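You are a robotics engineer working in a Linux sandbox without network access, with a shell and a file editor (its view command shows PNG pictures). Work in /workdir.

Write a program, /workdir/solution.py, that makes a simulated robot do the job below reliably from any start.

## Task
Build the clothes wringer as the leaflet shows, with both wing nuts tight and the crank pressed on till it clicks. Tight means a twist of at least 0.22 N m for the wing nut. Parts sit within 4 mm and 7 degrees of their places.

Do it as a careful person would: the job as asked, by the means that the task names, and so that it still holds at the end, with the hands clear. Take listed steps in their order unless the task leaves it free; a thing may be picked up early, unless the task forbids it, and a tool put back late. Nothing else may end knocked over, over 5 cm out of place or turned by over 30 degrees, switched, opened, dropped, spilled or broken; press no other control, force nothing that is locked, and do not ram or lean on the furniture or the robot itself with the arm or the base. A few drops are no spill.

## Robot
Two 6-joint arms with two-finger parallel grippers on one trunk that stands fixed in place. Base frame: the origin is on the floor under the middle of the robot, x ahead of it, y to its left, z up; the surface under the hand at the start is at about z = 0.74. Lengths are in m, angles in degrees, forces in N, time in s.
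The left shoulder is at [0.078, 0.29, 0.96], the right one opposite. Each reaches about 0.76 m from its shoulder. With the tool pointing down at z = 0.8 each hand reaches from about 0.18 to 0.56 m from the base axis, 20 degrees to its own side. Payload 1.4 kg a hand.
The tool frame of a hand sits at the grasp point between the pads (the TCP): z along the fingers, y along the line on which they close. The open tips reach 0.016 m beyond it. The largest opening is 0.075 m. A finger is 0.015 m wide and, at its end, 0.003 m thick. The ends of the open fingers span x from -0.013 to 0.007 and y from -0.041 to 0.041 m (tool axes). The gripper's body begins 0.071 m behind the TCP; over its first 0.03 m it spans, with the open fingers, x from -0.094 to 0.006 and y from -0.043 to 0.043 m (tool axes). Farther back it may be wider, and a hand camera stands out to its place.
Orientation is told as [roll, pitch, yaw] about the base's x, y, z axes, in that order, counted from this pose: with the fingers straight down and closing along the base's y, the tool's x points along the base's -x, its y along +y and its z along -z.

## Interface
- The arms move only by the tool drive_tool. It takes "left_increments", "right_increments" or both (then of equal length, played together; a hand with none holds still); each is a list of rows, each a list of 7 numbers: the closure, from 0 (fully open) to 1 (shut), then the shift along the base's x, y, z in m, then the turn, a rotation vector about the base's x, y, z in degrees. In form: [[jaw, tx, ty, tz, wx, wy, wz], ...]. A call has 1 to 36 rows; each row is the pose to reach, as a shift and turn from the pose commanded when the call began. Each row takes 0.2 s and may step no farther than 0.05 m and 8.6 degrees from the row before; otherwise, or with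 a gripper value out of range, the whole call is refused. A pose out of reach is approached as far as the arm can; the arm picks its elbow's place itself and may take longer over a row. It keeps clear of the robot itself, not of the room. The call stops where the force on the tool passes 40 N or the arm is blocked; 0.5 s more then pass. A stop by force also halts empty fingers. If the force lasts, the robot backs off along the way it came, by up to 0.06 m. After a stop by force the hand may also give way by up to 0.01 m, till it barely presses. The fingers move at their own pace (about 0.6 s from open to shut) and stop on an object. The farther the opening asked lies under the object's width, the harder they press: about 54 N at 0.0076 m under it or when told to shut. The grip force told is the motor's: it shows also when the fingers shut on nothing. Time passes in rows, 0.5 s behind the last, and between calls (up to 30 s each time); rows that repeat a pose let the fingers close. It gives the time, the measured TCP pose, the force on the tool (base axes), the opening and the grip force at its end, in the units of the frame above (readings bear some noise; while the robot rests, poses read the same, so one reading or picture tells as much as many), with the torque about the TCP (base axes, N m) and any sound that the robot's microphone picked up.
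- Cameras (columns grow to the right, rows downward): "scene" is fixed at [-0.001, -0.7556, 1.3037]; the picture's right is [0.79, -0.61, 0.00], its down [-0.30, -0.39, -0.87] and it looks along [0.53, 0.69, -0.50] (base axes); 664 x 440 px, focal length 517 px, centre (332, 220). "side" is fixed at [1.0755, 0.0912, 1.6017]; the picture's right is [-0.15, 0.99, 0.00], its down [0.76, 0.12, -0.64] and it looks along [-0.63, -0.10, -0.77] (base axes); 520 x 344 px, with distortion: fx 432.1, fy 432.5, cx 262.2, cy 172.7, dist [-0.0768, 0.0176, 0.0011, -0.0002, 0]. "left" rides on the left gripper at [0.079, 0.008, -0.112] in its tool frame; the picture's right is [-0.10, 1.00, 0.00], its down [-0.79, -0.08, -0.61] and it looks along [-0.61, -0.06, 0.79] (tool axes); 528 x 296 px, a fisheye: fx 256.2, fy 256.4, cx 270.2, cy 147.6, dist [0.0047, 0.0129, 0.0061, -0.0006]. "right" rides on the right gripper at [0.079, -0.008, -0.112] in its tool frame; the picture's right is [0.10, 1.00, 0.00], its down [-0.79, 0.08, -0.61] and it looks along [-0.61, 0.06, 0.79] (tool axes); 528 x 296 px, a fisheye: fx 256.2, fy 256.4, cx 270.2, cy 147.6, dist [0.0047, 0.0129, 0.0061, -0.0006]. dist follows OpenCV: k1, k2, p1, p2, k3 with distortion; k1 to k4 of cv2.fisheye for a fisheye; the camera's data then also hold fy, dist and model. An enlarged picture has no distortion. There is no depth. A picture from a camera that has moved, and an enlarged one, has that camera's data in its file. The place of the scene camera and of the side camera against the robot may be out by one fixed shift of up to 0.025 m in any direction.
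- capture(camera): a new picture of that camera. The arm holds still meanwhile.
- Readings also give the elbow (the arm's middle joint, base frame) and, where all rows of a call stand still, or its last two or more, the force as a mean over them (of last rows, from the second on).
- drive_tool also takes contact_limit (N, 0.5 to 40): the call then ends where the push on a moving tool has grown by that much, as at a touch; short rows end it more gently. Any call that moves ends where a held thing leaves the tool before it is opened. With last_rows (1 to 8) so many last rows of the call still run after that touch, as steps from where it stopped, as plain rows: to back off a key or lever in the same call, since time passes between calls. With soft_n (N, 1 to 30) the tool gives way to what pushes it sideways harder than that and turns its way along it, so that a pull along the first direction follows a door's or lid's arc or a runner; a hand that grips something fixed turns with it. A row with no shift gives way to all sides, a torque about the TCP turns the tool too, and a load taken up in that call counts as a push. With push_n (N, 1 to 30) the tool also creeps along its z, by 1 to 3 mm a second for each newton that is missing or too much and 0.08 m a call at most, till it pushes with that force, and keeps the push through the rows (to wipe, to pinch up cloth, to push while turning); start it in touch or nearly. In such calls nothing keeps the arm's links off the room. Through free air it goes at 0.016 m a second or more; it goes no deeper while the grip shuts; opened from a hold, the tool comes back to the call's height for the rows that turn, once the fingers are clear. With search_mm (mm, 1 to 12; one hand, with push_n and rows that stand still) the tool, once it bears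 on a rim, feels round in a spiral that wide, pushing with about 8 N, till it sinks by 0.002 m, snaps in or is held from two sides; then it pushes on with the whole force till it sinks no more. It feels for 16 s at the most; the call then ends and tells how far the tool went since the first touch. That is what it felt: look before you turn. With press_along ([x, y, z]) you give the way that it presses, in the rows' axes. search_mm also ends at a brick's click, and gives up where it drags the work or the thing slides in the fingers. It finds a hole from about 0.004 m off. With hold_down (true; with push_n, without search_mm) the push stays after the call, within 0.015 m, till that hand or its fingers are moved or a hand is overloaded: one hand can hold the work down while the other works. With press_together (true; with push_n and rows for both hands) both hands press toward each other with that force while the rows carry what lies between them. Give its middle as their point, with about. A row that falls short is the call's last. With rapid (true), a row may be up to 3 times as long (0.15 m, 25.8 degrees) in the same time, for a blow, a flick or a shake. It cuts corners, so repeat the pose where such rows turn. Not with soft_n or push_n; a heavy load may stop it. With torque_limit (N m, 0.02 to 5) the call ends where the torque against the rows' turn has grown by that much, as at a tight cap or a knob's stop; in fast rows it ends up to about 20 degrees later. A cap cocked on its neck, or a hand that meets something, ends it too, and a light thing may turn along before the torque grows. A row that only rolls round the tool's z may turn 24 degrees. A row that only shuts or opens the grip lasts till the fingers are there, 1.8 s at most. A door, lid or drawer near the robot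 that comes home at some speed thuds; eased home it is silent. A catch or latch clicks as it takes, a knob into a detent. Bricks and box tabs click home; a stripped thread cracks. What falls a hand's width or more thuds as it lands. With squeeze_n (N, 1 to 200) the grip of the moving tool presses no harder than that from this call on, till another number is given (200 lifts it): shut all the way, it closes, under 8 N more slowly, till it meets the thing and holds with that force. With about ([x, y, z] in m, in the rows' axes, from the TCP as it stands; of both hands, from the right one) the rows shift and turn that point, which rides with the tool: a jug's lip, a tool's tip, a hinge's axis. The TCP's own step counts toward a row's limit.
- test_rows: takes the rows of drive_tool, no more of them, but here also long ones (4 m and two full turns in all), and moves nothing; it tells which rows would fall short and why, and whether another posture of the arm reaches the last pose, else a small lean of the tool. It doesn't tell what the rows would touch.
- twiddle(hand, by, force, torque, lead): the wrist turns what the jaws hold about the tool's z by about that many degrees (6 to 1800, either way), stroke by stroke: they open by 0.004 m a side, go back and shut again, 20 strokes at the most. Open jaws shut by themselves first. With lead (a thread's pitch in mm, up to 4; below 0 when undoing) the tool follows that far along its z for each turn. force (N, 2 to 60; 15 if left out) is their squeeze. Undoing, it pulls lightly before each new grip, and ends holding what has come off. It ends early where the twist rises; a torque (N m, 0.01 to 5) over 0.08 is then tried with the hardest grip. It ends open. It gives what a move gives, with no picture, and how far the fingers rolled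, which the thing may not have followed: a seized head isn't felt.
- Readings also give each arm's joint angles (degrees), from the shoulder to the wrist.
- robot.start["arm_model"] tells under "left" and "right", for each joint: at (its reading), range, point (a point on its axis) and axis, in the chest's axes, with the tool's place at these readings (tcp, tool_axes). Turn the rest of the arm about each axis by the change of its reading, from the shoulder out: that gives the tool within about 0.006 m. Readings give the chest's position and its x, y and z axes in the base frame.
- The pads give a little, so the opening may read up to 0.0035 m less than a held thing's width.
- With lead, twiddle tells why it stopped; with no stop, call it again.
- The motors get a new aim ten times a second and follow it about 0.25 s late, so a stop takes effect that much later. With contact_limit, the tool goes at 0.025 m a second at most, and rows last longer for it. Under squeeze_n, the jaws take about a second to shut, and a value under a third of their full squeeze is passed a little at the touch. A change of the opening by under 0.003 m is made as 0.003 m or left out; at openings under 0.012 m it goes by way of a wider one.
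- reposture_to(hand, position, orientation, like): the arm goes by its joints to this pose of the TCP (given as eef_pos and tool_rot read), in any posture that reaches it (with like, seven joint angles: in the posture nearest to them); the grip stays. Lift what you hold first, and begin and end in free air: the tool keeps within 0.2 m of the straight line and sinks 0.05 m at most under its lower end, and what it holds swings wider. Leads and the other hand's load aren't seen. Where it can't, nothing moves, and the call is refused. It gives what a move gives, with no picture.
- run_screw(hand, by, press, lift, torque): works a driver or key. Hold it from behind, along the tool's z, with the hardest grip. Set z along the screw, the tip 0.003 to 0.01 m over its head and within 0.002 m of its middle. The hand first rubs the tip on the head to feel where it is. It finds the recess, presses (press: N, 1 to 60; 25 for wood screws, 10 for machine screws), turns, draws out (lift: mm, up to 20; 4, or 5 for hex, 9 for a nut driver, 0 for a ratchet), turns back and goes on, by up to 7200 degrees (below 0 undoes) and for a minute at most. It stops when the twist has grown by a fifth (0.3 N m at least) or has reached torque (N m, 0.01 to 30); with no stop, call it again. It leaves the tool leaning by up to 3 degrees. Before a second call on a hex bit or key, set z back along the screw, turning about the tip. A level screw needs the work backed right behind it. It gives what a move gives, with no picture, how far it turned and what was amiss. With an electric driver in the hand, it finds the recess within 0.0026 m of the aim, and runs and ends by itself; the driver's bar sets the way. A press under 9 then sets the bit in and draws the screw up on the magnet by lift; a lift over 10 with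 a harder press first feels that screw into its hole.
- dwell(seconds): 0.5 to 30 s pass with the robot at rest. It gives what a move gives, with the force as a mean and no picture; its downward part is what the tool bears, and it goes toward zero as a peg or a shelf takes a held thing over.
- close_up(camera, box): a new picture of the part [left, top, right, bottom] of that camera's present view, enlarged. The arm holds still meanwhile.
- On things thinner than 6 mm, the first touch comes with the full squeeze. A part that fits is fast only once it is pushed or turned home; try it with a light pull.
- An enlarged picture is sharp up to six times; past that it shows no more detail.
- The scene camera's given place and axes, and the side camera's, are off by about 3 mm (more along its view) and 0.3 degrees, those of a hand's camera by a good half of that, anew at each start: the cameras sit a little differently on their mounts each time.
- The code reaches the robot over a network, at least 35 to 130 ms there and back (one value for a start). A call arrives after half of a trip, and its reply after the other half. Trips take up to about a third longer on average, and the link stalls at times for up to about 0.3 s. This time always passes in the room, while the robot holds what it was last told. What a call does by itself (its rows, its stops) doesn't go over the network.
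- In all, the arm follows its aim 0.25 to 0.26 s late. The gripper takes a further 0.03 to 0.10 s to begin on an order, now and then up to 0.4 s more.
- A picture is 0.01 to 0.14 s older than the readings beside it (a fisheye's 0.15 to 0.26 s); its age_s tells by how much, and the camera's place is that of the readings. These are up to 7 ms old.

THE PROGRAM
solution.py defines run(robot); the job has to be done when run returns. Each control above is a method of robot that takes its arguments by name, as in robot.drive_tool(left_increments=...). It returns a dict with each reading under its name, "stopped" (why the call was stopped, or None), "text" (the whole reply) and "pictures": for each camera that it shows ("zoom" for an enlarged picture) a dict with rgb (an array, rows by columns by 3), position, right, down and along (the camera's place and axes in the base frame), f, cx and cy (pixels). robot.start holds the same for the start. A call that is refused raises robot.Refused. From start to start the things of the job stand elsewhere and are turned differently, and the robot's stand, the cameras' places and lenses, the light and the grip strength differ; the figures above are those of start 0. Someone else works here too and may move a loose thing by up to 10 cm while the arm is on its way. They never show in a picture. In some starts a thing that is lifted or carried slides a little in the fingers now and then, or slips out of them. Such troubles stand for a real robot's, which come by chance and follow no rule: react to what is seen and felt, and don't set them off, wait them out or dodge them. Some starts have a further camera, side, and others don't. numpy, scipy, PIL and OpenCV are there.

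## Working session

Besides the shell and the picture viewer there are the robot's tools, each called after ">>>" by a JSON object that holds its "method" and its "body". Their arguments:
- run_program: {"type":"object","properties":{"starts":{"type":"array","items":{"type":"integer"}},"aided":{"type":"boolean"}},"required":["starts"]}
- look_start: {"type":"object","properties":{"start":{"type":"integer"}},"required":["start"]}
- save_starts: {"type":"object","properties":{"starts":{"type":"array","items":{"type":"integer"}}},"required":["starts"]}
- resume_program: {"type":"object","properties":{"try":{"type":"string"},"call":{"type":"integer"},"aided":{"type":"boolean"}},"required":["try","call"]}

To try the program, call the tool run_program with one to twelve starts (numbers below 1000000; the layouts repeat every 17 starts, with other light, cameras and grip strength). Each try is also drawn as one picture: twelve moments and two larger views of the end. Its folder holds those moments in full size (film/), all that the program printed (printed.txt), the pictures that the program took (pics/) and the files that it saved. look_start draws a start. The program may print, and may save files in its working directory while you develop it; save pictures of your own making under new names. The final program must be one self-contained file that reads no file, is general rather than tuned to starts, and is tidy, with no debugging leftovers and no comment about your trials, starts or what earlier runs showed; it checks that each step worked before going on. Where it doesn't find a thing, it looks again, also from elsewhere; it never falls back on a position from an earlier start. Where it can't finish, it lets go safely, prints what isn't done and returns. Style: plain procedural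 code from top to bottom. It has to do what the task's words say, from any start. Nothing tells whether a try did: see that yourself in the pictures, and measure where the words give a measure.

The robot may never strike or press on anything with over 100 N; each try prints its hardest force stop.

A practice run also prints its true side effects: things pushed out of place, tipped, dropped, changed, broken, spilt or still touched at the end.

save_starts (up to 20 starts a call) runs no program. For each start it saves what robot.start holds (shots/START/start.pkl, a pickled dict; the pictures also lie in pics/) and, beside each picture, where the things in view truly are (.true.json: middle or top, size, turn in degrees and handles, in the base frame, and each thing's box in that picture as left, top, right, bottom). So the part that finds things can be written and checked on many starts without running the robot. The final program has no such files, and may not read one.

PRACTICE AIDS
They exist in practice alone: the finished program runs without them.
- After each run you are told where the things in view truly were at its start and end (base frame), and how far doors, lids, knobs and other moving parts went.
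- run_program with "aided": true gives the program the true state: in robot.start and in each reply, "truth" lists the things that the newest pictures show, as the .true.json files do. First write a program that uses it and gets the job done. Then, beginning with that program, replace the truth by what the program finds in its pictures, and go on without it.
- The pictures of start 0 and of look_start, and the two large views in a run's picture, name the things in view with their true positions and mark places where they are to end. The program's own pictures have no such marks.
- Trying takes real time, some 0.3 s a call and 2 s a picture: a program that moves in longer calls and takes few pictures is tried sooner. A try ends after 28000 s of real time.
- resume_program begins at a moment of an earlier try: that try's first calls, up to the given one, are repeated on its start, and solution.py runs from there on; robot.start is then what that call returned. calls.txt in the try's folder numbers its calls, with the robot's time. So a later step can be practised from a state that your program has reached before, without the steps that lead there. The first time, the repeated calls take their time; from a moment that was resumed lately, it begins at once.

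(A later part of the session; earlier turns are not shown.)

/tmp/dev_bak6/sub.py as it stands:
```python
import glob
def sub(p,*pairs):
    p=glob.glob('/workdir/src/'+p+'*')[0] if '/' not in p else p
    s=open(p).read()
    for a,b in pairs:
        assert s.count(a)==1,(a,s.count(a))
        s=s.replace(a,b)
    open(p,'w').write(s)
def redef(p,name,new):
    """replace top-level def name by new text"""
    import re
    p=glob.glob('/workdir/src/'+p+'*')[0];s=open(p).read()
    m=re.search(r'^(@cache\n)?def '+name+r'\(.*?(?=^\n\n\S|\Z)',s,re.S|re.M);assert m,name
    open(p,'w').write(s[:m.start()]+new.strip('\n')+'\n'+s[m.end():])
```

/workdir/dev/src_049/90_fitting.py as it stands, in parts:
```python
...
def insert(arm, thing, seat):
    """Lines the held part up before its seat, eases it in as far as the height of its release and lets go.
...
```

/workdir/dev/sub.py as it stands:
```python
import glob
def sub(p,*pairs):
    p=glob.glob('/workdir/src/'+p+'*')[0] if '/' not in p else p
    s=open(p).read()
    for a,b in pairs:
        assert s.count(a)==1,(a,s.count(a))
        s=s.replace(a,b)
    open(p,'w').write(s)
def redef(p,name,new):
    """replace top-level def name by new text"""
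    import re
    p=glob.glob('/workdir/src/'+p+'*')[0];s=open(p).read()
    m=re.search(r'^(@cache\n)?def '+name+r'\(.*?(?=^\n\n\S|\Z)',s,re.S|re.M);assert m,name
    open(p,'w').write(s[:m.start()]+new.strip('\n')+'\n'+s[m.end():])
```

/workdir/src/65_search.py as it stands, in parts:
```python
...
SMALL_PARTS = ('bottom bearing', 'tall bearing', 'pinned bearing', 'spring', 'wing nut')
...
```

```bash
cd /workdir && du -sh . && ls && wc -l src/*.py
```

```text
3.2G	.
ck
dev
pics
runs
shots
solution.py
src
start0
v
   203 src/10_geometry.py
   156 src/20_models.py
   208 src/30_vision.py
   205 src/40_arms.py
   273 src/50_motion.py
   180 src/60_sight.py
   261 src/65_search.py
   140 src/70_survey.py
   295 src/75_grips.py
    47 src/80_seats.py
   235 src/85_handling.py
   113 src/88_nuts.py
    83 src/89_crank.py
   279 src/90_fitting.py
    98 src/95_job.py
  2776 total
```

```bash
cd /workdir && cat src/65_search.py
```

```text
# ---------------------------------------------------------------- finding things on the table

UPRIGHT = np.eye(3)
NUT_ON_ITS_SIDE = [rot(X, 90) @ rot(Z, roll) for roll in (19, -19)]
BOARD = 8 * MM
PLANKS = ('bridge', 'feed board')
LARGE_PARTS = ('drip pan', 'grey roller', 'cream roller', 'crank', *PLANKS)
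SMALL_PARTS = ('bottom bearing', 'tall bearing', 'pinned bearing', 'spring', 'wing nut')
WHITE = np.log(255 + 25)
TINTS = {'drip pan': (0.55, 0, 0.02), 'grey roller': (0.25, -0.035, 0), 'cream roller': (0.53, 0.02, 0.045),
         'crank': (-0.18, 0.58, 0.11), 'bridge': (0.03, 0.45, 0.09), 'feed board': (0.28, 0.18, 0.31)}


def turned(rotations, first, last, step):
    return [rot(Z, yaw) @ rotation for rotation in rotations for yaw in np.arange(first, last, step)]


def ways_to_lie(kind, toppled=False):
    """The rotations in which a kind of part may be found."""
    if kind == 'spring':
        return turned([UPRIGHT], 0, 360, 90) + turned([rot(X, lean) @ rot(Z, spin) for lean in (90, 58) for spin in (0, 120, 240)], 0, 360, 15)
    if kind == 'wing nut':
        return turned([UPRIGHT] + toppled * [rot(X, 180)], 0, 180, 12) + turned(NUT_ON_ITS_SIDE + toppled * [rot(X, 120)], 0, 360, 12)
    if kind == 'crank':
        return turned([rot(Y, -90)] + toppled * [rot(Y, 90)], 0, 360, 10)
    if 'bearing' in kind:
        standing = turned([UPRIGHT], 0, 180, 12)
        leaning = [rot(Y, lean) @ rotation for lean in (20, -20) for rotation in standing]
        return standing + leaning + toppled * turned([rot(X, 180), rot(X, 90), rot(Y, 90)], 0, 360, 12)
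    if kind == 'parts board':
        return turned([UPRIGHT], -3 - 9 * toppled, 4 + 9 * toppled, 3)
    return turned([UPRIGHT], 0, 360, 4) if toppled else turned([UPRIGHT, rot(Z, 180)][:1 + (kind == 'grey roller')], 82, 99, 4)


def resting(kind, rotation, point, level):
    """The pose of a part that is turned so and rests at that level, its middle over the point."""
    model = FRAME if kind == 'frame' else MODELS[kind]
    middle = rotation @ model.centre
    return pose((point[0] - middle[0], point[1] - middle[1], level - (model.corners @ rotation[2]).min()), rotation)


def masked_responses(view, shrink, known):
    """The edge maps of the view, blank at known bodies; of large ones, on which parts may lie, only at their edges."""
    maps = responses(view, shrink).copy()
    mask = np.zeros(maps.shape[1:], np.uint8)
    for model, place in list(known) + view.screens:
        if model.size > 0.1:
            pixels = project(view, apply(place, model.points[visible_edges(view, model, place, most=3000)]))
            mask[tuple((pixels[:, ::-1] / shrink).astype(int).T)] = 1
        for corners in model.pieces if model.size <= 0.1 else ():
            points = apply(place, corners)
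            if apply(inverse(view.pose), points)[:, 2].min() > 0.02:
                cv2.fillConvexPoly(mask, cv2.convexHull(((project(view, points) + 0.5) / shrink).astype(np.int32)), 1)
    mask = cv2.dilate(mask, np.ones((2 * round(4 / shrink) + 1,) * 2))
    mask[[0, -1]] = mask[:, [0, -1]] = 1
    maps[:, mask > 0] = 0.1
    return maps


def scan(view, maps, shrink, model, place, offsets):
    """The best of the offsets from a pose for the model's edges, as (score, pose)."""
    index = visible_edges(view, model, place, most=120, anywhere=True)
    index = index[np.searchsorted(np.cumsum(model.lengths[index]), np.linspace(0.005, 0.995, 90) * model.lengths[index].sum())]
    points = apply(place, model.points[index])
    normals = edge_pixels(view, points, model.tangents[index] @ place[:3, :3].T)[1]
    ways = np.round(np.arctan2(normals[:, 1], normals[:, 0]) * 8 / np.pi).astype(int) % 8
    points = apply(inverse(view.pose), points).astype(np.float32)
    for some, kept in ((slice(2, None, 5), len(offsets) // 12 + 1), (slice(None), 1)):
        x, y, z = points[some].T[:, None] + (offsets @ view.pose[:3, :3]).astype(np.float32).T[:, :, None]
        scale = np.float32(view.f / shrink) / np.maximum(z, 0.02)
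        rows = (y * scale + (view.cy / shrink + 0.5)).astype(np.int32).clip(0, maps.shape[1] - 1)
        columns = (x * scale + (view.cx / shrink + 0.5)).astype(np.int32).clip(0, maps.shape[2] - 1)
        scores = maps[ways[some], rows, columns].mean(1)
        offsets, best = offsets[np.argsort(-scores)[:kept]], scores.max()
    return best, shifted(place, offsets[0])


def candidates(view, kind, rotations, level, low, high, known=(), count=6):
    """The likeliest poses of a kind of thing whose middle lies between two corners of the table's plane."""
    model = FRAME if kind == 'frame' else MODELS[kind]
    step, tile = (4 * MM, 0.12) if model.size > 0.1 else (1.6 * MM, 0.05)
    depth = np.linalg.norm(np.r_[(np.array(low) + high) / 2, level] - view.pose[:3, 3])
    shrink = int(np.clip(round(0.7 * step * view.f / depth), 1, 6))
    maps = masked_responses(view, shrink, known)
    steps = np.arange(-tile / 2, tile / 2, step)
    offsets = block(steps, steps, (0,))
    found = []
    for centre in block(*(np.arange(a + tile / 2, b + tile / 2, tile) for a, b in zip(low, high)), (level,)):
        if in_picture(view, project(view, centre), -0.4 * tile * view.f / depth):
            found += [scan(view, maps, shrink, model, resting(kind, rotation, centre, level), offsets) for rotation in rotations]
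    chosen = []
    for score, place in sorted(found, key=lambda entry: -entry[0]):
        alike = sum(np.linalg.norm(apply(place, model.centre) - apply(other, model.centre)) < 0.012 for other in chosen)
        if alike < 2 and len(chosen) < count:
            chosen.append(place)
    return chosen


def on_level(view, pixel, level):
    """The point at that height which a pixel shows."""
    ray = view.pose[:3, :3] @ ((pixel[0] - view.cx) / view.f, (pixel[1] - view.cy) / view.f, 1)
    return view.pose[:3, 3] + ray * (level - view.pose[2, 3]) / min(ray[2], -0.05)


def busy_spots(view, known, level):
    """The points at a level around which edges gather that no known body explains, the busiest first."""
    scale = view.f / np.linalg.norm(on_level(view, np.array(view.rgb.shape[1::-1]) / 2, level) - view.pose[:3, 3]) / 2
    maps = np.array([cv2.GaussianBlur(layer, (0, 0), 7 * MM * scale) for layer in masked_responses(view, 2, known)])
    busy = np.sort(maps, axis=0)[2:6].mean(0)
    rows, columns = np.nonzero((busy > 0.125) & (busy >= cv2.dilate(busy, np.ones((int(0.02 * scale) | 1,) * 2))))
    return [on_level(view, (2 * columns[k], 2 * rows[k]), level) for k in np.argsort(-busy[rows, columns])[:12]]


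def holes_seen(view, model, place):
    """Evidence from whether a plank's holes look dark; its straight edges alone could be those of any board."""
    evidence = 0.0
    for hole in model.holes:
        points = apply(place, np.vstack([hole, hole + block((-5, 5), (-5, 5), (0,)) * MM]))
        pixels = project(view, points)
        if in_picture(view, pixels).all() and not screened(view.screens, view.pose[:3, 3], points).any():
            inside, *around = (view.tones[round(row), round(column)].mean() for column, row in pixels)
            evidence += 100 * (np.clip(min(around) - inside, 0, 0.5) - 0.25)
    return evidence


def tones_of(view, kind, place, known):
    """The red, green and blue tones that the view shows at some points of a part."""
    if kind in SMALL_PARTS:
        points = np.array([(corner + corners.mean(0)) / 2 for corners in MODELS[kind].pieces for corner in corners[::len(corners) // 6]])
    else:
        points = (block((0,), (-25, -35, -45), (-54.5,)) if kind == 'crank' else block((0,), range(-80, 81, 20), (5,))) * MM
    points = apply(place, points)
    pixels = project(view, points)
    pixels = pixels[in_picture(view, pixels) & ~screened(known + view.screens, view.pose[:3, 3], points)]
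    return view.tones[tuple(np.round(pixels[:, ::-1]).astype(int).T)]


def tint_seen(view, kind, tones):
    """Evidence from a part's colour. The nuts are yellower than the wood around them, the bearings redder.

    Of a large part it is known how much lighter than the picture it is, and how much redder and yellower than grey.
    """
    if kind == 'wing nut':
        return 50 * (np.clip(np.quantile(tones @ (-0.8, 1.8, -1), 0.7), 0.1, 0.6) - 0.35)
    if 'bearing' in kind:
        return 80 * (np.clip(np.median(tones @ (1, -1, 0)), 0.1, 0.35) - 0.3)
    if kind not in TINTS:
        return 0.0
    lighter, redder, yellower = TINTS[kind]
    expected = np.median(view.tones[::8, ::8, 1]) + lighter + np.array([redder, 0, -yellower])
    red, green, blue = np.median(tones, axis=0) - expected.clip(None, WHITE)
    weights = (50, 90, 150) if kind in ('crank', 'bridge') else (160 if 'roller' in kind else 100, 250, 250)
    return max(30 - np.linalg.norm(np.array([green, red - green, green - blue]) * weights), -60)


def led_by(view, views):
    return [view] + [other for other in views if other is not view]


def weigh(views, kind, place, known, in_line=True):
    """Fits a supposed part to the views, one after the other, and sums up the evidence for it.

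    In line means that the pose already matches the first view.
    """
    model = MODELS[kind]
    spread = spread_of(5 * MM, (6, 6, 8)) if model.size < 0.1 else spread_of((8 * MM, 8 * MM, 2 * MM), (0.5, 0.5, 2))
    find = SimpleNamespace(kind=kind, evidence=0.0, score=0.0, sightings=0, reds=[])
    for view in views:
        slack, pivot = spread + spread_of(1.5 * MM, 0.5), apply(place, model.centre)
        if in_line and view is views[0]:
            fit = refine([view], [(model, place)], pivot, slack, (8, 6, 4, 3), known)
        else:
            fit = register(view, (model, place), pivot, slack + spread_of(model.size / 60, 0), known, tries=2)
        if fit.count > 12:
            find.evidence += fit.count * (fit.score - 0.4) + holes_seen(view, model, fit.motion @ place)
            tones = tones_of(view, kind, fit.motion @ place, known)
            if len(tones) > 8 * (kind in SMALL_PARTS):
                find.evidence += tint_seen(view, kind, tones)
                find.reds.append(np.median(tones[:, 0]))
            if fit.score > GOOD_FIT:
                place, spread = fit.motion @ place, inverse(inverse(slack) + fit.information)
                find.score, find.sightings = max(find.score, fit.score), find.sightings + 1
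        if not find.sightings:
            break
    find.place, find.middle = place, apply(place, model.centre)
    return find


def lacking(kind):
    return 1 + (kind in SMALL_PARTS or kind == 'feed board') - sum(thing.kind == kind for thing in cell.things)


def overlap(first, second):
    """Whether one of two bodies has matter deep within the other's bounds."""
    for (model, place), (other, other_place) in ((first, second), (second, first)):
        cores = apply(inverse(other_place) @ place, 0.7 * model.outline + 0.3 * model.centre)
        if (distances(other, cores, 0.0) < -1.5 * MM).mean() > 0.02 or np.linalg.norm(cores.mean(0) - other.centre) < 0.012:
            return True
    return False


def accept(finds):
    """Takes the best find at each place for true, as far as such parts are lacking. Places that have misled need more evidence."""
    taken = parts_known() + cell.fixtures
    for find in sorted(finds, key=lambda find: -find.evidence):
        body = MODELS[find.kind], find.place
        evidence, score = (12, 0.52) if find.kind in SMALL_PARTS else (50, 0.58 if 'roller' in find.kind else 0.62)
        evidence += 15 * max(0, sum(np.linalg.norm(find.middle - middle) < 0.02 for middle in cell.lost[find.kind]) - 1)
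        real = find.kind not in SMALL_PARTS or find.reds and apply(find.place, body[0].corners)[:, 2].min() > cell.table - 8 * MM
        if find.evidence > evidence and find.score > score and real and not any(overlap(body, other) for other in taken):
            taken.append(body)
            if lacking(find.kind):
                cell.things.append(make_thing(find.kind, find.place))


def with_rollers_paired(finds):
    """The rollers differ in little but their lightness, so of the finds of both only the best pair is kept."""
    greys, creams = ([find for find in finds if find.kind == kind and find.score > 0.58 and find.reds]
                     for kind in ('grey roller', 'cream roller'))
    pairs = [[grey, cream] for grey in greys for cream in creams
             if np.linalg.norm(grey.middle - cream.middle) > 0.04 and np.mean(cream.reds) > np.mean(grey.reds) - 0.02]
    best = max(pairs, key=lambda pair: sum(max(find.evidence, 0) for find in pair), default=greys + creams)
    return best + [find for find in finds if 'roller' not in find.kind]


def parts_known(but=None):
    return bodies_of(thing for thing in cell.things if thing.kind != 'parts board' and thing is not but)


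def find_large_parts(areas, kinds, reach, toppled=False):
    """Looks within reach of the middles of some areas, a list of (middle, views).

    The planks come last: when other parts are known, their straight edges mislead less.
    """
    for some in ([kind for kind in kinds if kind not in PLANKS], [kind for kind in kinds if kind in PLANKS]):
        known, finds = parts_known(), []
        for kind in filter(lacking, some):
            level = cell.table + BOARD * (0 if kind == 'parts board' else 1 + (kind in PLANKS))
            for middle, views in areas:
                finds += [weigh(led_by(view, views), kind, place, known)
                          for view in views for place in candidates(view, kind, ways_to_lie(kind, toppled), level,
                                                                    middle[:2] - reach, middle[:2] + reach, known)]
        accept(with_rollers_paired(finds))


def find_small_parts(views, kinds, toppled=False):
    known, finds = parts_known(), []
    steps = np.arange(-15, 16, 1.5) * MM
    for view in views:
        maps = masked_responses(view, 3, known)
        for spot in busy_spots(view, known, cell.table + 0.02) if any(map(lacking, kinds)) else ():
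            if any(find.score > 0.62 and find.sightings > 1 and np.linalg.norm(find.middle - spot) < 0.02 for find in finds):
                continue
            for kind in filter(lacking, kinds):
                scans = [scan(view, maps, 3, MODELS[kind], resting(kind, rotation, spot, cell.table + 0.006), block(steps, steps, (0,)))
                         for rotation in ways_to_lie(kind, toppled)]
                finds += [weigh(led_by(view, views), kind, place, known)
                          for score, place in sorted(scans, key=lambda entry: -entry[0])[:3] if score > (0.24 if kind == 'spring' else 0.3)]
    accept(finds)
```

```bash
cd /workdir && python3 - <<'E'
import sys; sys.path.insert(0,'/workdir/dev')
from sub import *
sub('65',("if len(tones) > 8 * (kind in SMALL_PARTS):","if len(tones) > (8 if kind == 'wing nut' or 'bearing' in kind else 0):"))
E
cat dev/t24.py; cat dev/t23.py; (python3 dev/t24.py 63 94 81 > /tmp/a.txt 2>&1 &) ; python3 dev/t24.py 82 90 76 > /tmp/b.txt 2>&1; sleep 5; cat /tmp/a.txt /tmp/b.txt
```

```text
import sys;sys.path.insert(0,'/workdir/dev')
from tools import *
g=everything();globals().update(g)
acc0=g['accept']
for s in sys.argv[1:]:
    d=restore(sorted(glob.glob(f'runs/050_start{s}/st/small*'))[0]);views=d['views']
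    T=[(t['name'].replace('coil ',''),np.array(t['centre'])) for t in truth(s)]
    fr=[c for n,c in T if 'frame' in n][0]*(1,1,0)+.74*Z
    def rate(kind,mid):
        p=apply(inverse(cell.frame.pose),mid);return min((np.linalg.norm((c-fr-p)[:2]) for n,c in T if n==kind),default=1)*1e3
    F=[]
    def acc(finds): F.extend(finds);acc0(finds)
    g['accept']=acc;n0=len(cell.things);t0=time.time()
    find_small_parts(views,SMALL_PARTS)
    out=[]
    for t in cell.things[n0:]:
        f=[f for f in F if f.place is t.pose][0];e=rate(t.kind,f.middle)
        out.append(f"{t.kind[:4]}:{f.evidence:.0f}/{f.score:.2f}/{f.sightings}"+('' if e<9 else f'!{inF(f.middle)}'))
    print(s,f'{time.time()-t0:.0f}s',' '.join(out),'LACK',[k for k in SMALL_PARTS if lacking(k)])
    mids=[middle_of(t) for t in cell.things[n0:]]
    rest=sorted([f for f in F if min(np.linalg.norm(f.middle-m) for m in mids)>.022 and f.evidence>3],key=lambda f:-f.evidence)[:3]
    print('    others',' '.join(f"{f.kind[:4]}:{f.evidence:.0f}/{f.score:.2f}/{f.sightings}{inF(f.middle)}{'TRUE' if rate(f.kind,f.middle)<9 else ''}" for f in rest))
import sys;sys.path.insert(0,'/workdir/dev')
from tools import *
g=everything();globals().update(g)
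d=restore(sorted(glob.glob('runs/049_start63/st/ck*'))[0])
for t in cell.things: print(t.kind,inF(middle_of(t)))
v0=restore('runs/049_start63/st/0742.pkl')['views'][0]
v1=restore('runs/049_start63/st/0744.pkl')['views'][0]
def acc(finds):
    for f in sorted(finds,key=lambda f:-f.evidence)[:6]: print(f.kind,round(f.evidence),round(f.score,2),f.sightings,mm(f.middle),inF(f.middle),np.round(f.place[2,:3],2))
g['accept']=acc
for tp in (False,True): print(tp);find_small_parts([v0,v1],SMALL_PARTS,tp)
restore('runs/049_start63/st/0748.pkl')
for t in held_by(None): print(t.kind,inF(middle_of(t)))
82 37s bott:100/0.71/4 bott:92/0.69/4 tall:88/0.71/2 pinn:83/0.69/3 pinn:83/0.75/3 spri:66/0.64/3 spri:60/0.60/3 tall:58/0.75/1 wing:51/0.64/3![-201.8 -108.9   19.5] wing:39/0.61/2 LACK []
    others 
90 31s bott:121/0.75/3 tall:116/0.75/3 pinn:89/0.74/3 bott:87/0.75/4 tall:80/0.72/2 pinn:80/0.70/3 spri:72/0.57/4 wing:50/0.64/2![-189.1 -133.4   14.6] spri:41/0.57/3 wing:37/0.65/2 LACK []
    others spri:27/0.53/4[-74.8 -24.8  19.1] spri:14/0.54/4[-75.5 -19.6  20.1]
76 36s pinn:118/0.73/3 tall:84/0.71/2 bott:73/0.70/4 wing:70/0.70/3![-203.5 -110.6   15.7] spri:67/0.58/3 bott:57/0.66/4 wing:54/0.66/2 tall:45/0.77/2 spri:42/0.67/3 pinn:36/0.62/3 LACK []
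    others spri:24/0.53/2[-75.6 -35.2  19.1] pinn:6/0.00/0[-151.4 -151.2   28.3]
```

```bash
cd /workdir && cat src/70_survey.py src/85_handling.py
```

```text
def frame_in(view, yaws):
    """The best pose and score of the frame in a view of the whole table."""
    places = candidates(view, 'frame', turned([UPRIGHT], *yaws), cell.table, (0.25, -0.36), (0.85, 0.36))
    fits = [refine([view], [(FRAME, place)], apply(place, FRAME.centre), spread_of(0.015, (0.3, 0.3, 4)), (6, 4, 3))
            for place in places]
    return max(((fit.motion @ place, fit.score) for fit, place in zip(fits, places)), key=lambda entry: entry[1])


def in_frame(*point):
    return apply(cell.frame.pose, point)


def sight_frame(arm, bearing, leans=(50, 60, 40)):
    """Measures the frame, and with it the arm, from a good way off."""
    middle = in_frame(0, 0.04 * arm.side, 0.09)
    bearings = 180 - arm.side * (bearing + np.array([0, -15, 15, -30]))
    return look_from(arm, middle, 0.36, directions(leans, bearings)) and observe(snap(arm, middle, 0.17), cell.frame, 25)


def find_frame():
    """Finds the frame roughly with a fixed camera, then exactly with both hands' cameras."""
    cell.frame = make_thing('frame', np.eye(4))
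    cameras = [name for name in ('scene', 'side') if name in cell.robot.start['pictures']]
    for camera, yaws in [('scene', (-18, 19, 6))] + [(name, (-90, 90, 6)) for name in cameras]:
        height, width = cell.robot.start['pictures'][camera]['rgb'].shape[:2]
        view = make_view(cell.robot.close_up(camera=camera, box=[0, 0, width, height])['pictures']['zoom'])
        place, score = frame_in(view, yaws)
        if score > 0.5:
            put_frame(place, 0.025)
            cell.things = [cell.frame]
        for arm in cell.arms:
            park(arm)
        if score > 0.5 and all([calibrate(arm) for arm in cell.arms]):
            cell.fixtures.append((LEAFLET, cell.frame.pose))
            return
    raise RuntimeError('the frame was not found')


def regain_frame():
    """Measures the frame from afar, and finds it anew if it has been moved."""
    for arm in sorted(cell.arms, key=lambda arm: len(held_by(arm))):
        for bearing in (30, 0):
            if look_from(arm, in_frame(0, 0, 0.09), 0.42, directions((45, 55, 35), 180 - arm.side * (bearing + np.array([0, -15, 15])))):
                view = snap(arm, in_frame(0, 0, 0.09), 0.24)
                if observe(view, cell.frame, 7):
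                    return
                place, score = frame_in(view, (yaw_of(cell.frame.pose) - 24, yaw_of(cell.frame.pose) + 25, 6))
                believed = cell.frame.pose
                put_frame(place, 6 * MM)
                if observe(view, cell.frame, 8):
                    return
                cell.frame.pose = believed
        park(arm)
    raise RuntimeError('the frame was not found again')


def put_frame(place, doubt):
    cell.frame.pose = pose((*place[:2, 3], cell.table), rot(Z, yaw_of(place)))
    set_doubt(FRAME_ERRORS, spread_of((doubt, doubt, doubt / 8), (0.05, 0.05, 1)))


def yaw_of(place):
    return np.degrees(np.arctan2(place[1, 0], place[0, 0]))


def calibrate(arm):
    set_jaws(arm, OPENING)
    find_fingers(arm)
    seen = sum(sight_frame(arm, bearing) for bearing in (50, 5))
    park(arm)
    return seen > 0


def views_of(arm, point, distance, radius, leans, bearing):
    """A list with one view of a point from above, or an empty one if the camera can't get there."""
    if not look_from(arm, point, distance, directions(leans, 180 - arm.side * (bearing + np.array([0, -20, 20, -45, 45, 80])))):
        return []
    view = snap(arm, point, radius)
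    observe(view, cell.frame, 8)
    return [view]


def survey():
    """Finds the loose parts, which are laid out beside the frame and before it."""
    beside, before = [], []
    for arm in cell.arms:
        beside.append(views_of(arm, in_frame(-0.08, 0.31 * arm.side, 0.02), 0.47, 0.25, (35, 45, 25), 10)
                      + views_of(arm, in_frame(-0.17, 0.29 * arm.side, 0.02), 0.34, 0.17, (20, 30, 10), -10))
        before += views_of(arm, in_frame(-0.17, 0.12 * arm.side, 0.02), 0.3, 0.115, (20, 30, 10), 30)
        before += views_of(arm, in_frame(-0.17, 0, 0.02), 0.3, 0.115, (30, 20, 40), 50)
        park(arm)
    for view in sum(beside, before):
        update_view(view)
    find_large_parts([(in_frame(-0.165, 0, 0), before)], ['parts board'], 0.06)
    for board in cell.things[1:]:
        board.pose = resting(board.kind, rot(Z, yaw_of(board.pose)), middle_of(board), cell.table)
    find_large_parts([(in_frame(-0.07, 0.32 * arm.side, 0), views) for arm, views in zip(cell.arms, beside)], LARGE_PARTS, 0.17)
    find_small_parts(before, SMALL_PARTS)
    for kind in SMALL_PARTS + LARGE_PARTS:
        search(kind)


def forget_gone(views):
    """Forgets the loose parts that the views should show but don't."""
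    for thing in held_by(None):
        if thing.kind in SMALL_PARTS + LARGE_PARTS:
            others = bodies_of(other for other in cell.things if other is not thing)
            middle = apply(thing.pose, thing.model.centre)
            showing = [view for view in views if in_picture(view, project(view, middle), 60)
                       and view.f * thing.model.size / np.linalg.norm(middle - view.pose[:3, 3]) > 28
                       and not screened(others + view.screens, view.pose[:3, 3], middle[None])[0]]
            if len(showing) > 1 and not any(weigh([view], thing.kind, thing.pose, others, False).sightings for view in showing):
                forget(thing)


def forget(thing):
    cell.lost[thing.kind].append(middle_of(thing))
    cell.things = [other for other in cell.things if other is not thing]
    cell.subject = None


def search(kind):
    """Looks for a lacking kind of part over all the table in reach, from where it was last seen outward."""
    distance, radius, step = (0.3, 0.125, 0.15) if kind in SMALL_PARTS else (0.42, 0.23, 0.27)
    near = np.r_[[in_frame(-0.17, 0, 0), *cell.lost[kind]][-1][:2], cell.table + 0.02]
    spots = block(np.arange(0.19 + step / 2, 0.72, step), np.arange(-0.54, 0.6, step), near[2:])
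    for spot in [near, *spots[np.argsort(np.linalg.norm(spots - near, axis=1))]]:
        if not lacking(kind):
            break
        arm = min(cell.arms, key=lambda arm: np.linalg.norm(arm.foot - spot) + len(held_by(arm)))
        park(other_arm(arm))
        views = views_of(arm, spot, distance, radius, (20, 30, 10, 45), -10) + views_of(arm, spot, distance, radius, (35, 45, 25), 50)
        forget_gone(views)
        if kind in SMALL_PARTS:
            for toppled in (False, True):
                find_small_parts(views, SMALL_PARTS, toppled)
        else:
            find_large_parts([(spot, views)], LARGE_PARTS, 0.17, True)


# ---------------------------------------------------------------- taking and passing on

def middle_of(thing):
    return apply(place_of(thing), thing.model.centre)


def in_fingers(thing):
    return thing.holder in cell.arms and thing.holder.width > max(thing.width - 5 * MM, 0.6 * MM)


def lose(thing, why):
    """Gives up on a part's pose, to look for the part anew, unless a hand still has it."""
    if not in_fingers(thing):
        forget(thing)
    raise RuntimeError(f'the {thing.kind} {why}')


def likeness(view, thing, model, place):
    screens = bodies_of(other for other in cell.things if other is not thing)
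    fit = register(view, (model, place), middle_of(thing), spread_of(4 * MM, 3), screens, 2)
    return fit.count * (fit.score - 0.2)


def find_spin(view, thing):
    """Gives a spring the coil whose spin about its axis fits its close views best."""
    thing.spins += [likeness(view, thing, coil, thing.pose) for coil in COILS]
    thing.model = COILS[np.argmax(2 * thing.spins + np.roll(thing.spins, 1) + np.roll(thing.spins, -1))]


def find_side(view, thing):
    """Finds out on which wing a nut rests, or which way up a bottom bearing is; these look much alike."""
    turns = [turn(Z, 38), turn(Z, -38)] if thing.kind == 'wing nut' else [about(pose(thing.model.centre), turn(X, 180))]
    place = max((thing.pose @ motion for motion in turns), key=lambda place: likeness(view, thing, thing.model, place))
    if likeness(view, thing, thing.model, place) > likeness(view, thing, thing.model, thing.pose) + 5:
        thing.pose = place


def look_at_grip(arm, thing):
    """Looks at the part where the fingers are, or are going. Tells whether it is there."""
    if thing.kind in SMALL_PARTS:
        view = snap(arm, middle_of(thing), 0.05)
    else:
        view = snap(arm, apply(true_pose(arm), 0.02 * Z), 0.08 if thing.kind == 'crank' else 0.2)
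    if thing.kind == 'spring' and thing.holder is None:
        find_spin(view, thing)
    if thing.kind in ('wing nut', 'bottom bearing') and thing.holder is None:
        find_side(view, thing)
    return observe(view, thing)


def open_jaws(arm, tool, width):
    """Opens the jaws beyond a width, as far as they would have room at a pose."""
    def room(opening):
        return clearance(gripper(opening), tool[None], surroundings(arm))[0]

    opening = width + 2 * SLACK + MM
    while opening < width + 0.022 and room(opening + 3 * MM) > min(2.5 * MM, room(opening) + 0.5 * MM):
        opening += 3 * MM
    set_jaws(arm, opening)


def way_in(arm, tool):
    """The shift, in tool axes, from which the open hand best comes to a pose: in its fingers' plane, with most room."""
    up = unit(tool[2, :3] * (1, 0, 1))
    shifts = [length * way for length in (0.07, 0.05) for way in (-Z, unit(up - Z), up)]
    merits = []
    for shift in shifts:
        postures = postures_for(arm, tool @ pose(np.outer((1, 0.75, 0.5, 0.25), shift)))
        room = np.minimum(room_along(arm, postures), (0.01, 0.007, 0.004, 0.003))
        merits.append(room.sum() + MM * min(leeway(postures).min() - 2, 0) - 0.3 * MM * len(merits))
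    return shifts[np.argmax(merits)]


def take(arm, thing, grip):
    """Brings the open hand to a grip on a part, looking at the part on the way, and shuts it.

    It stops short if the part turns out to lie so differently that the grip has to be chosen anew. Tells whether it took it.
    """
    def tool(share):
        return place_of(thing) @ grip.poses[0] @ pose(share * back)

    width, back = grip.widths[0], -Z
    arm.tried.append(tool(0))
    open_jaws(arm, tool(0), width)
    back = way_in(arm, tool(0))
    travel(arm, tool(1))
    if thing.holder in cell.arms:
        take_up(thing, 1.5 * MM, 1)
    else:
        take_up(thing, 4 * MM, 3 if thing.kind in SMALL_PARTS else (0.5, 0.5, 1.5))
    for share, pace, leave in ((0.028 / np.linalg.norm(back), 0.012, 0.02), (0, 0.007, 0.012), (0, 0.007, 0.006)):
        aimed = tool(0)
        if not look_at_grip(arm, thing) and not hidden_from(arm, thing):
            draw_back(arm)
            lose(thing, 'is not where it was')
        length, angle = gap(tool(0), aimed)
        if length > leave or angle > 800 * leave:
            draw_back(arm)
            return False
        if gap(true_pose(arm), tool(share))[0] > 1.5 * MM:
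            glide(arm, tool(share), pace=pace)
    shift, spin = difference(inverse(tool(0)) @ true_pose(arm), np.eye(4))
    set_jaws(arm, 0)
    if not width - 4.5 * MM < arm.width < width + 3 * MM or arm.width < 0.6 * MM:
        found = arm.width
        let_go(arm, found)
        lose(thing, f'was missed by the fingers, which shut to {found / MM:.0f} mm')
    thing.holder, thing.width, thing.borne = arm, width, 0.0
    thing.pose = thing.as_taken = inverse(grip.poses[0] @ pose(shift * (1, 0, 1), rot(spin * Y)))
    return True


def let_go(arm, width):
    """Opens the jaws and draws back. Jaws that have shut on nothing stay shut, or they might spread inside something."""
    if width > 0.6 * MM:
        open_jaws(arm, true_pose(arm), width)
    draw_back(arm)
    if room_along(arm, [arm.joints])[0] < 4 * MM:
        draw_back(arm)


def draw_back(arm):
    """Draws the hand back in its fingers' plane, by the roomiest of some straight ways, until it is clear.

    The wrist may rise on the way, where the robot's platform is behind it.
    """
    tool = true_pose(arm)
    back, options, steps = -tool[:3, 2], [], np.arange(1, 13)
    ways = np.array([back, unit(Z + back), Z, unit(Z - X), unit(back - X), -X])
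    ways -= np.outer(ways @ tool[:3, 1], tool[:3, 1])
    for way in unit(ways[np.linalg.norm(ways, axis=1) > 0.6]):
        for rising in (0, 1.2, 2.5):
            run = moved(tool, np.outer(0.008 * steps, way), np.outer(rising * steps, np.cross(back, Z)))
            postures = postures_for(arm, run)
            room = room_along(arm, postures) + 3 * MM * (leeway(postures) - 1).clip(None, 0)
            for count in steps[2:]:
                tightness = ((room[:count] - 5 * MM).clip(None, 0) ** 2).sum() / MM
                options.append((tightness + 8 * max(0.013 - room[count - 1], 0) + 2 * MM * count + 0.015 * rising, run[count - 1]))
    glide(arm, min(options, key=lambda option: option[0])[1], pace=0.008)


def hidden_from(arm, thing):
    """Whether other things hide most of a part from the hand's camera."""
    screens = bodies_of(other for other in cell.things if other is not thing) + cell.fixtures
    return screened(screens, eye_of(arm), apply(place_of(thing), thing.model.points[::5])).mean() > 0.45


def check_hold(arm, thing):
    """Makes sure that the part is in the hand, and measures how it sits there. One that can't be made out is laid down."""
    if not in_fingers(thing):
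        lose(thing, 'has slipped out of the fingers')
    cell.subject = thing
    for thing.pose, scale in ((thing.pose, 1), (thing.pose, 4), (thing.as_taken, 2)):
        set_doubt(SUBJECT_ERRORS, scale ** 2 * spread_of((1.5 * MM, 0.5 * MM, 1.5 * MM), (1, 4, 1), thing.pose[:3, :3].T))
        if hidden_from(arm, thing) or look_at_grip(arm, thing):
            return
    put_away(arm, thing)
    lose(thing, 'is not seen in the hand')


def pick_up(arm, thing, grip):
    park(other_arm(arm))
    if take(arm, thing, grip):
        thing.borne, thing.home = WEIGHTS.get(thing.kind, 0.0), place_of(thing)
        glide(arm, shifted(true_pose(arm), 0.04 * Z), pace=0.012)
        check_hold(arm, thing)


def set_down(arm, thing, place):
    """Sets a small part down so that it touches the board before the jaws open."""
    sinking = apply(place, thing.model.corners)[:, 2].min() - cell.table - BOARD + 1.5 * MM
    park(other_arm(arm))
    travel(arm, shifted(place @ inverse(thing.pose), 0.02 * Z))
    check_hold(arm, thing)
    glide(arm, shifted(place @ inverse(thing.pose), -sinking * Z), pace=0.005)
    thing.pose, thing.holder = place, None
    let_go(arm, thing.width)
    thing.pose = resting(thing.kind, rot(Z, yaw_of(place)), place[:, 3], cell.table + BOARD)


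def put_away(arm, thing, elsewhere=False):
    """Lays a held part down where it was taken from, or else as it hangs at the nearest free spot of the table.

    Elsewhere means turned and nearer to the arm, so that other grips come into reach.
    """
    movers, tool = gripper(arm.width + 0.02) + [(thing.model, thing.pose)], true_pose(arm)
    level = tool[2, 3] - height_of(movers, tool[None])[0] + cell.table + BOARD + 3 * MM
    spots = block(np.arange(0.3, 0.52, 0.04), np.arange(-0.56, 0.6, 0.04), (level,))
    tools = np.vstack([pose(spots, rotation) for rotation in turned([tool[:3, :3]], -90, 91, 30)])
    tools = tools[leeway(postures_for(arm, tools)) > 3]
    tools = tools[clearance(movers, tools, surroundings(arm), 0.02) > 0.015]
    homes = shifted(thing.home @ symmetries(thing.kind), MM * Z)
    costs = costs_at(arm, grip_on(thing), homes, obstacles_for(thing), cell.table)[0]
    homes = homes[likely(costs, 2 * (thing.home[2, 3] < cell.table + 0.06 and not elsewhere))] @ inverse(thing.pose)
    if elsewhere:
        tool = moved(tool, (arm.foot - tool[:3, 3]) / 4, -90 * arm.side * Z)
    for goal in [*homes, *sorted(tools, key=lambda goal: np.dot(gap(goal, tool), (1, 0.002)))[:5]]:
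        postures = route(arm, goal, 400)
        if postures is not None:
            travel(arm, goal, postures)
            hand_over(thing, None)
            return let_go(arm, thing.width)
    raise RuntimeError(f'there is no place to lay the {thing.kind} down')


def pass_on(arm, thing, place, grip):
    taker, width = other_arm(arm), thing.width
    park(taker)
    travel(arm, place @ inverse(thing.pose))
    check_hold(arm, thing)
    if take(taker, thing, grip):
        thing.borne = WEIGHTS.get(thing.kind, 0.0)
        drive(taker, [taker.command])
        let_go(arm, width)
        park(arm)
        check_hold(taker, thing)


def carry_on(thing, seat):
    """Takes a held part one step nearer to its seat: into it, to the other hand, or down for a better grip."""
    arm, grip = thing.holder, grip_on(thing)
    (direct,), (seat.goal,), (seat.height,) = seat_costs(arm, thing, grip, seat)
    if direct > 6:
        onward = onward_costs(thing, seat)
        (staged,), stage = ways_by_stage(arm, thing, grip, onward)
        (passed,), meeting, takes = ways_by_hand(arm, thing, grip, onward)
        if passed < min(direct - 2, staged):
            return pass_on(arm, thing, meeting[0], takes[0])
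        if staged < direct - 2:
            return set_down(arm, thing, stage[0])
    if direct == np.inf:
        return put_away(arm, thing, thing.kind in SMALL_PARTS)
    return insert(arm, thing, seat)
```

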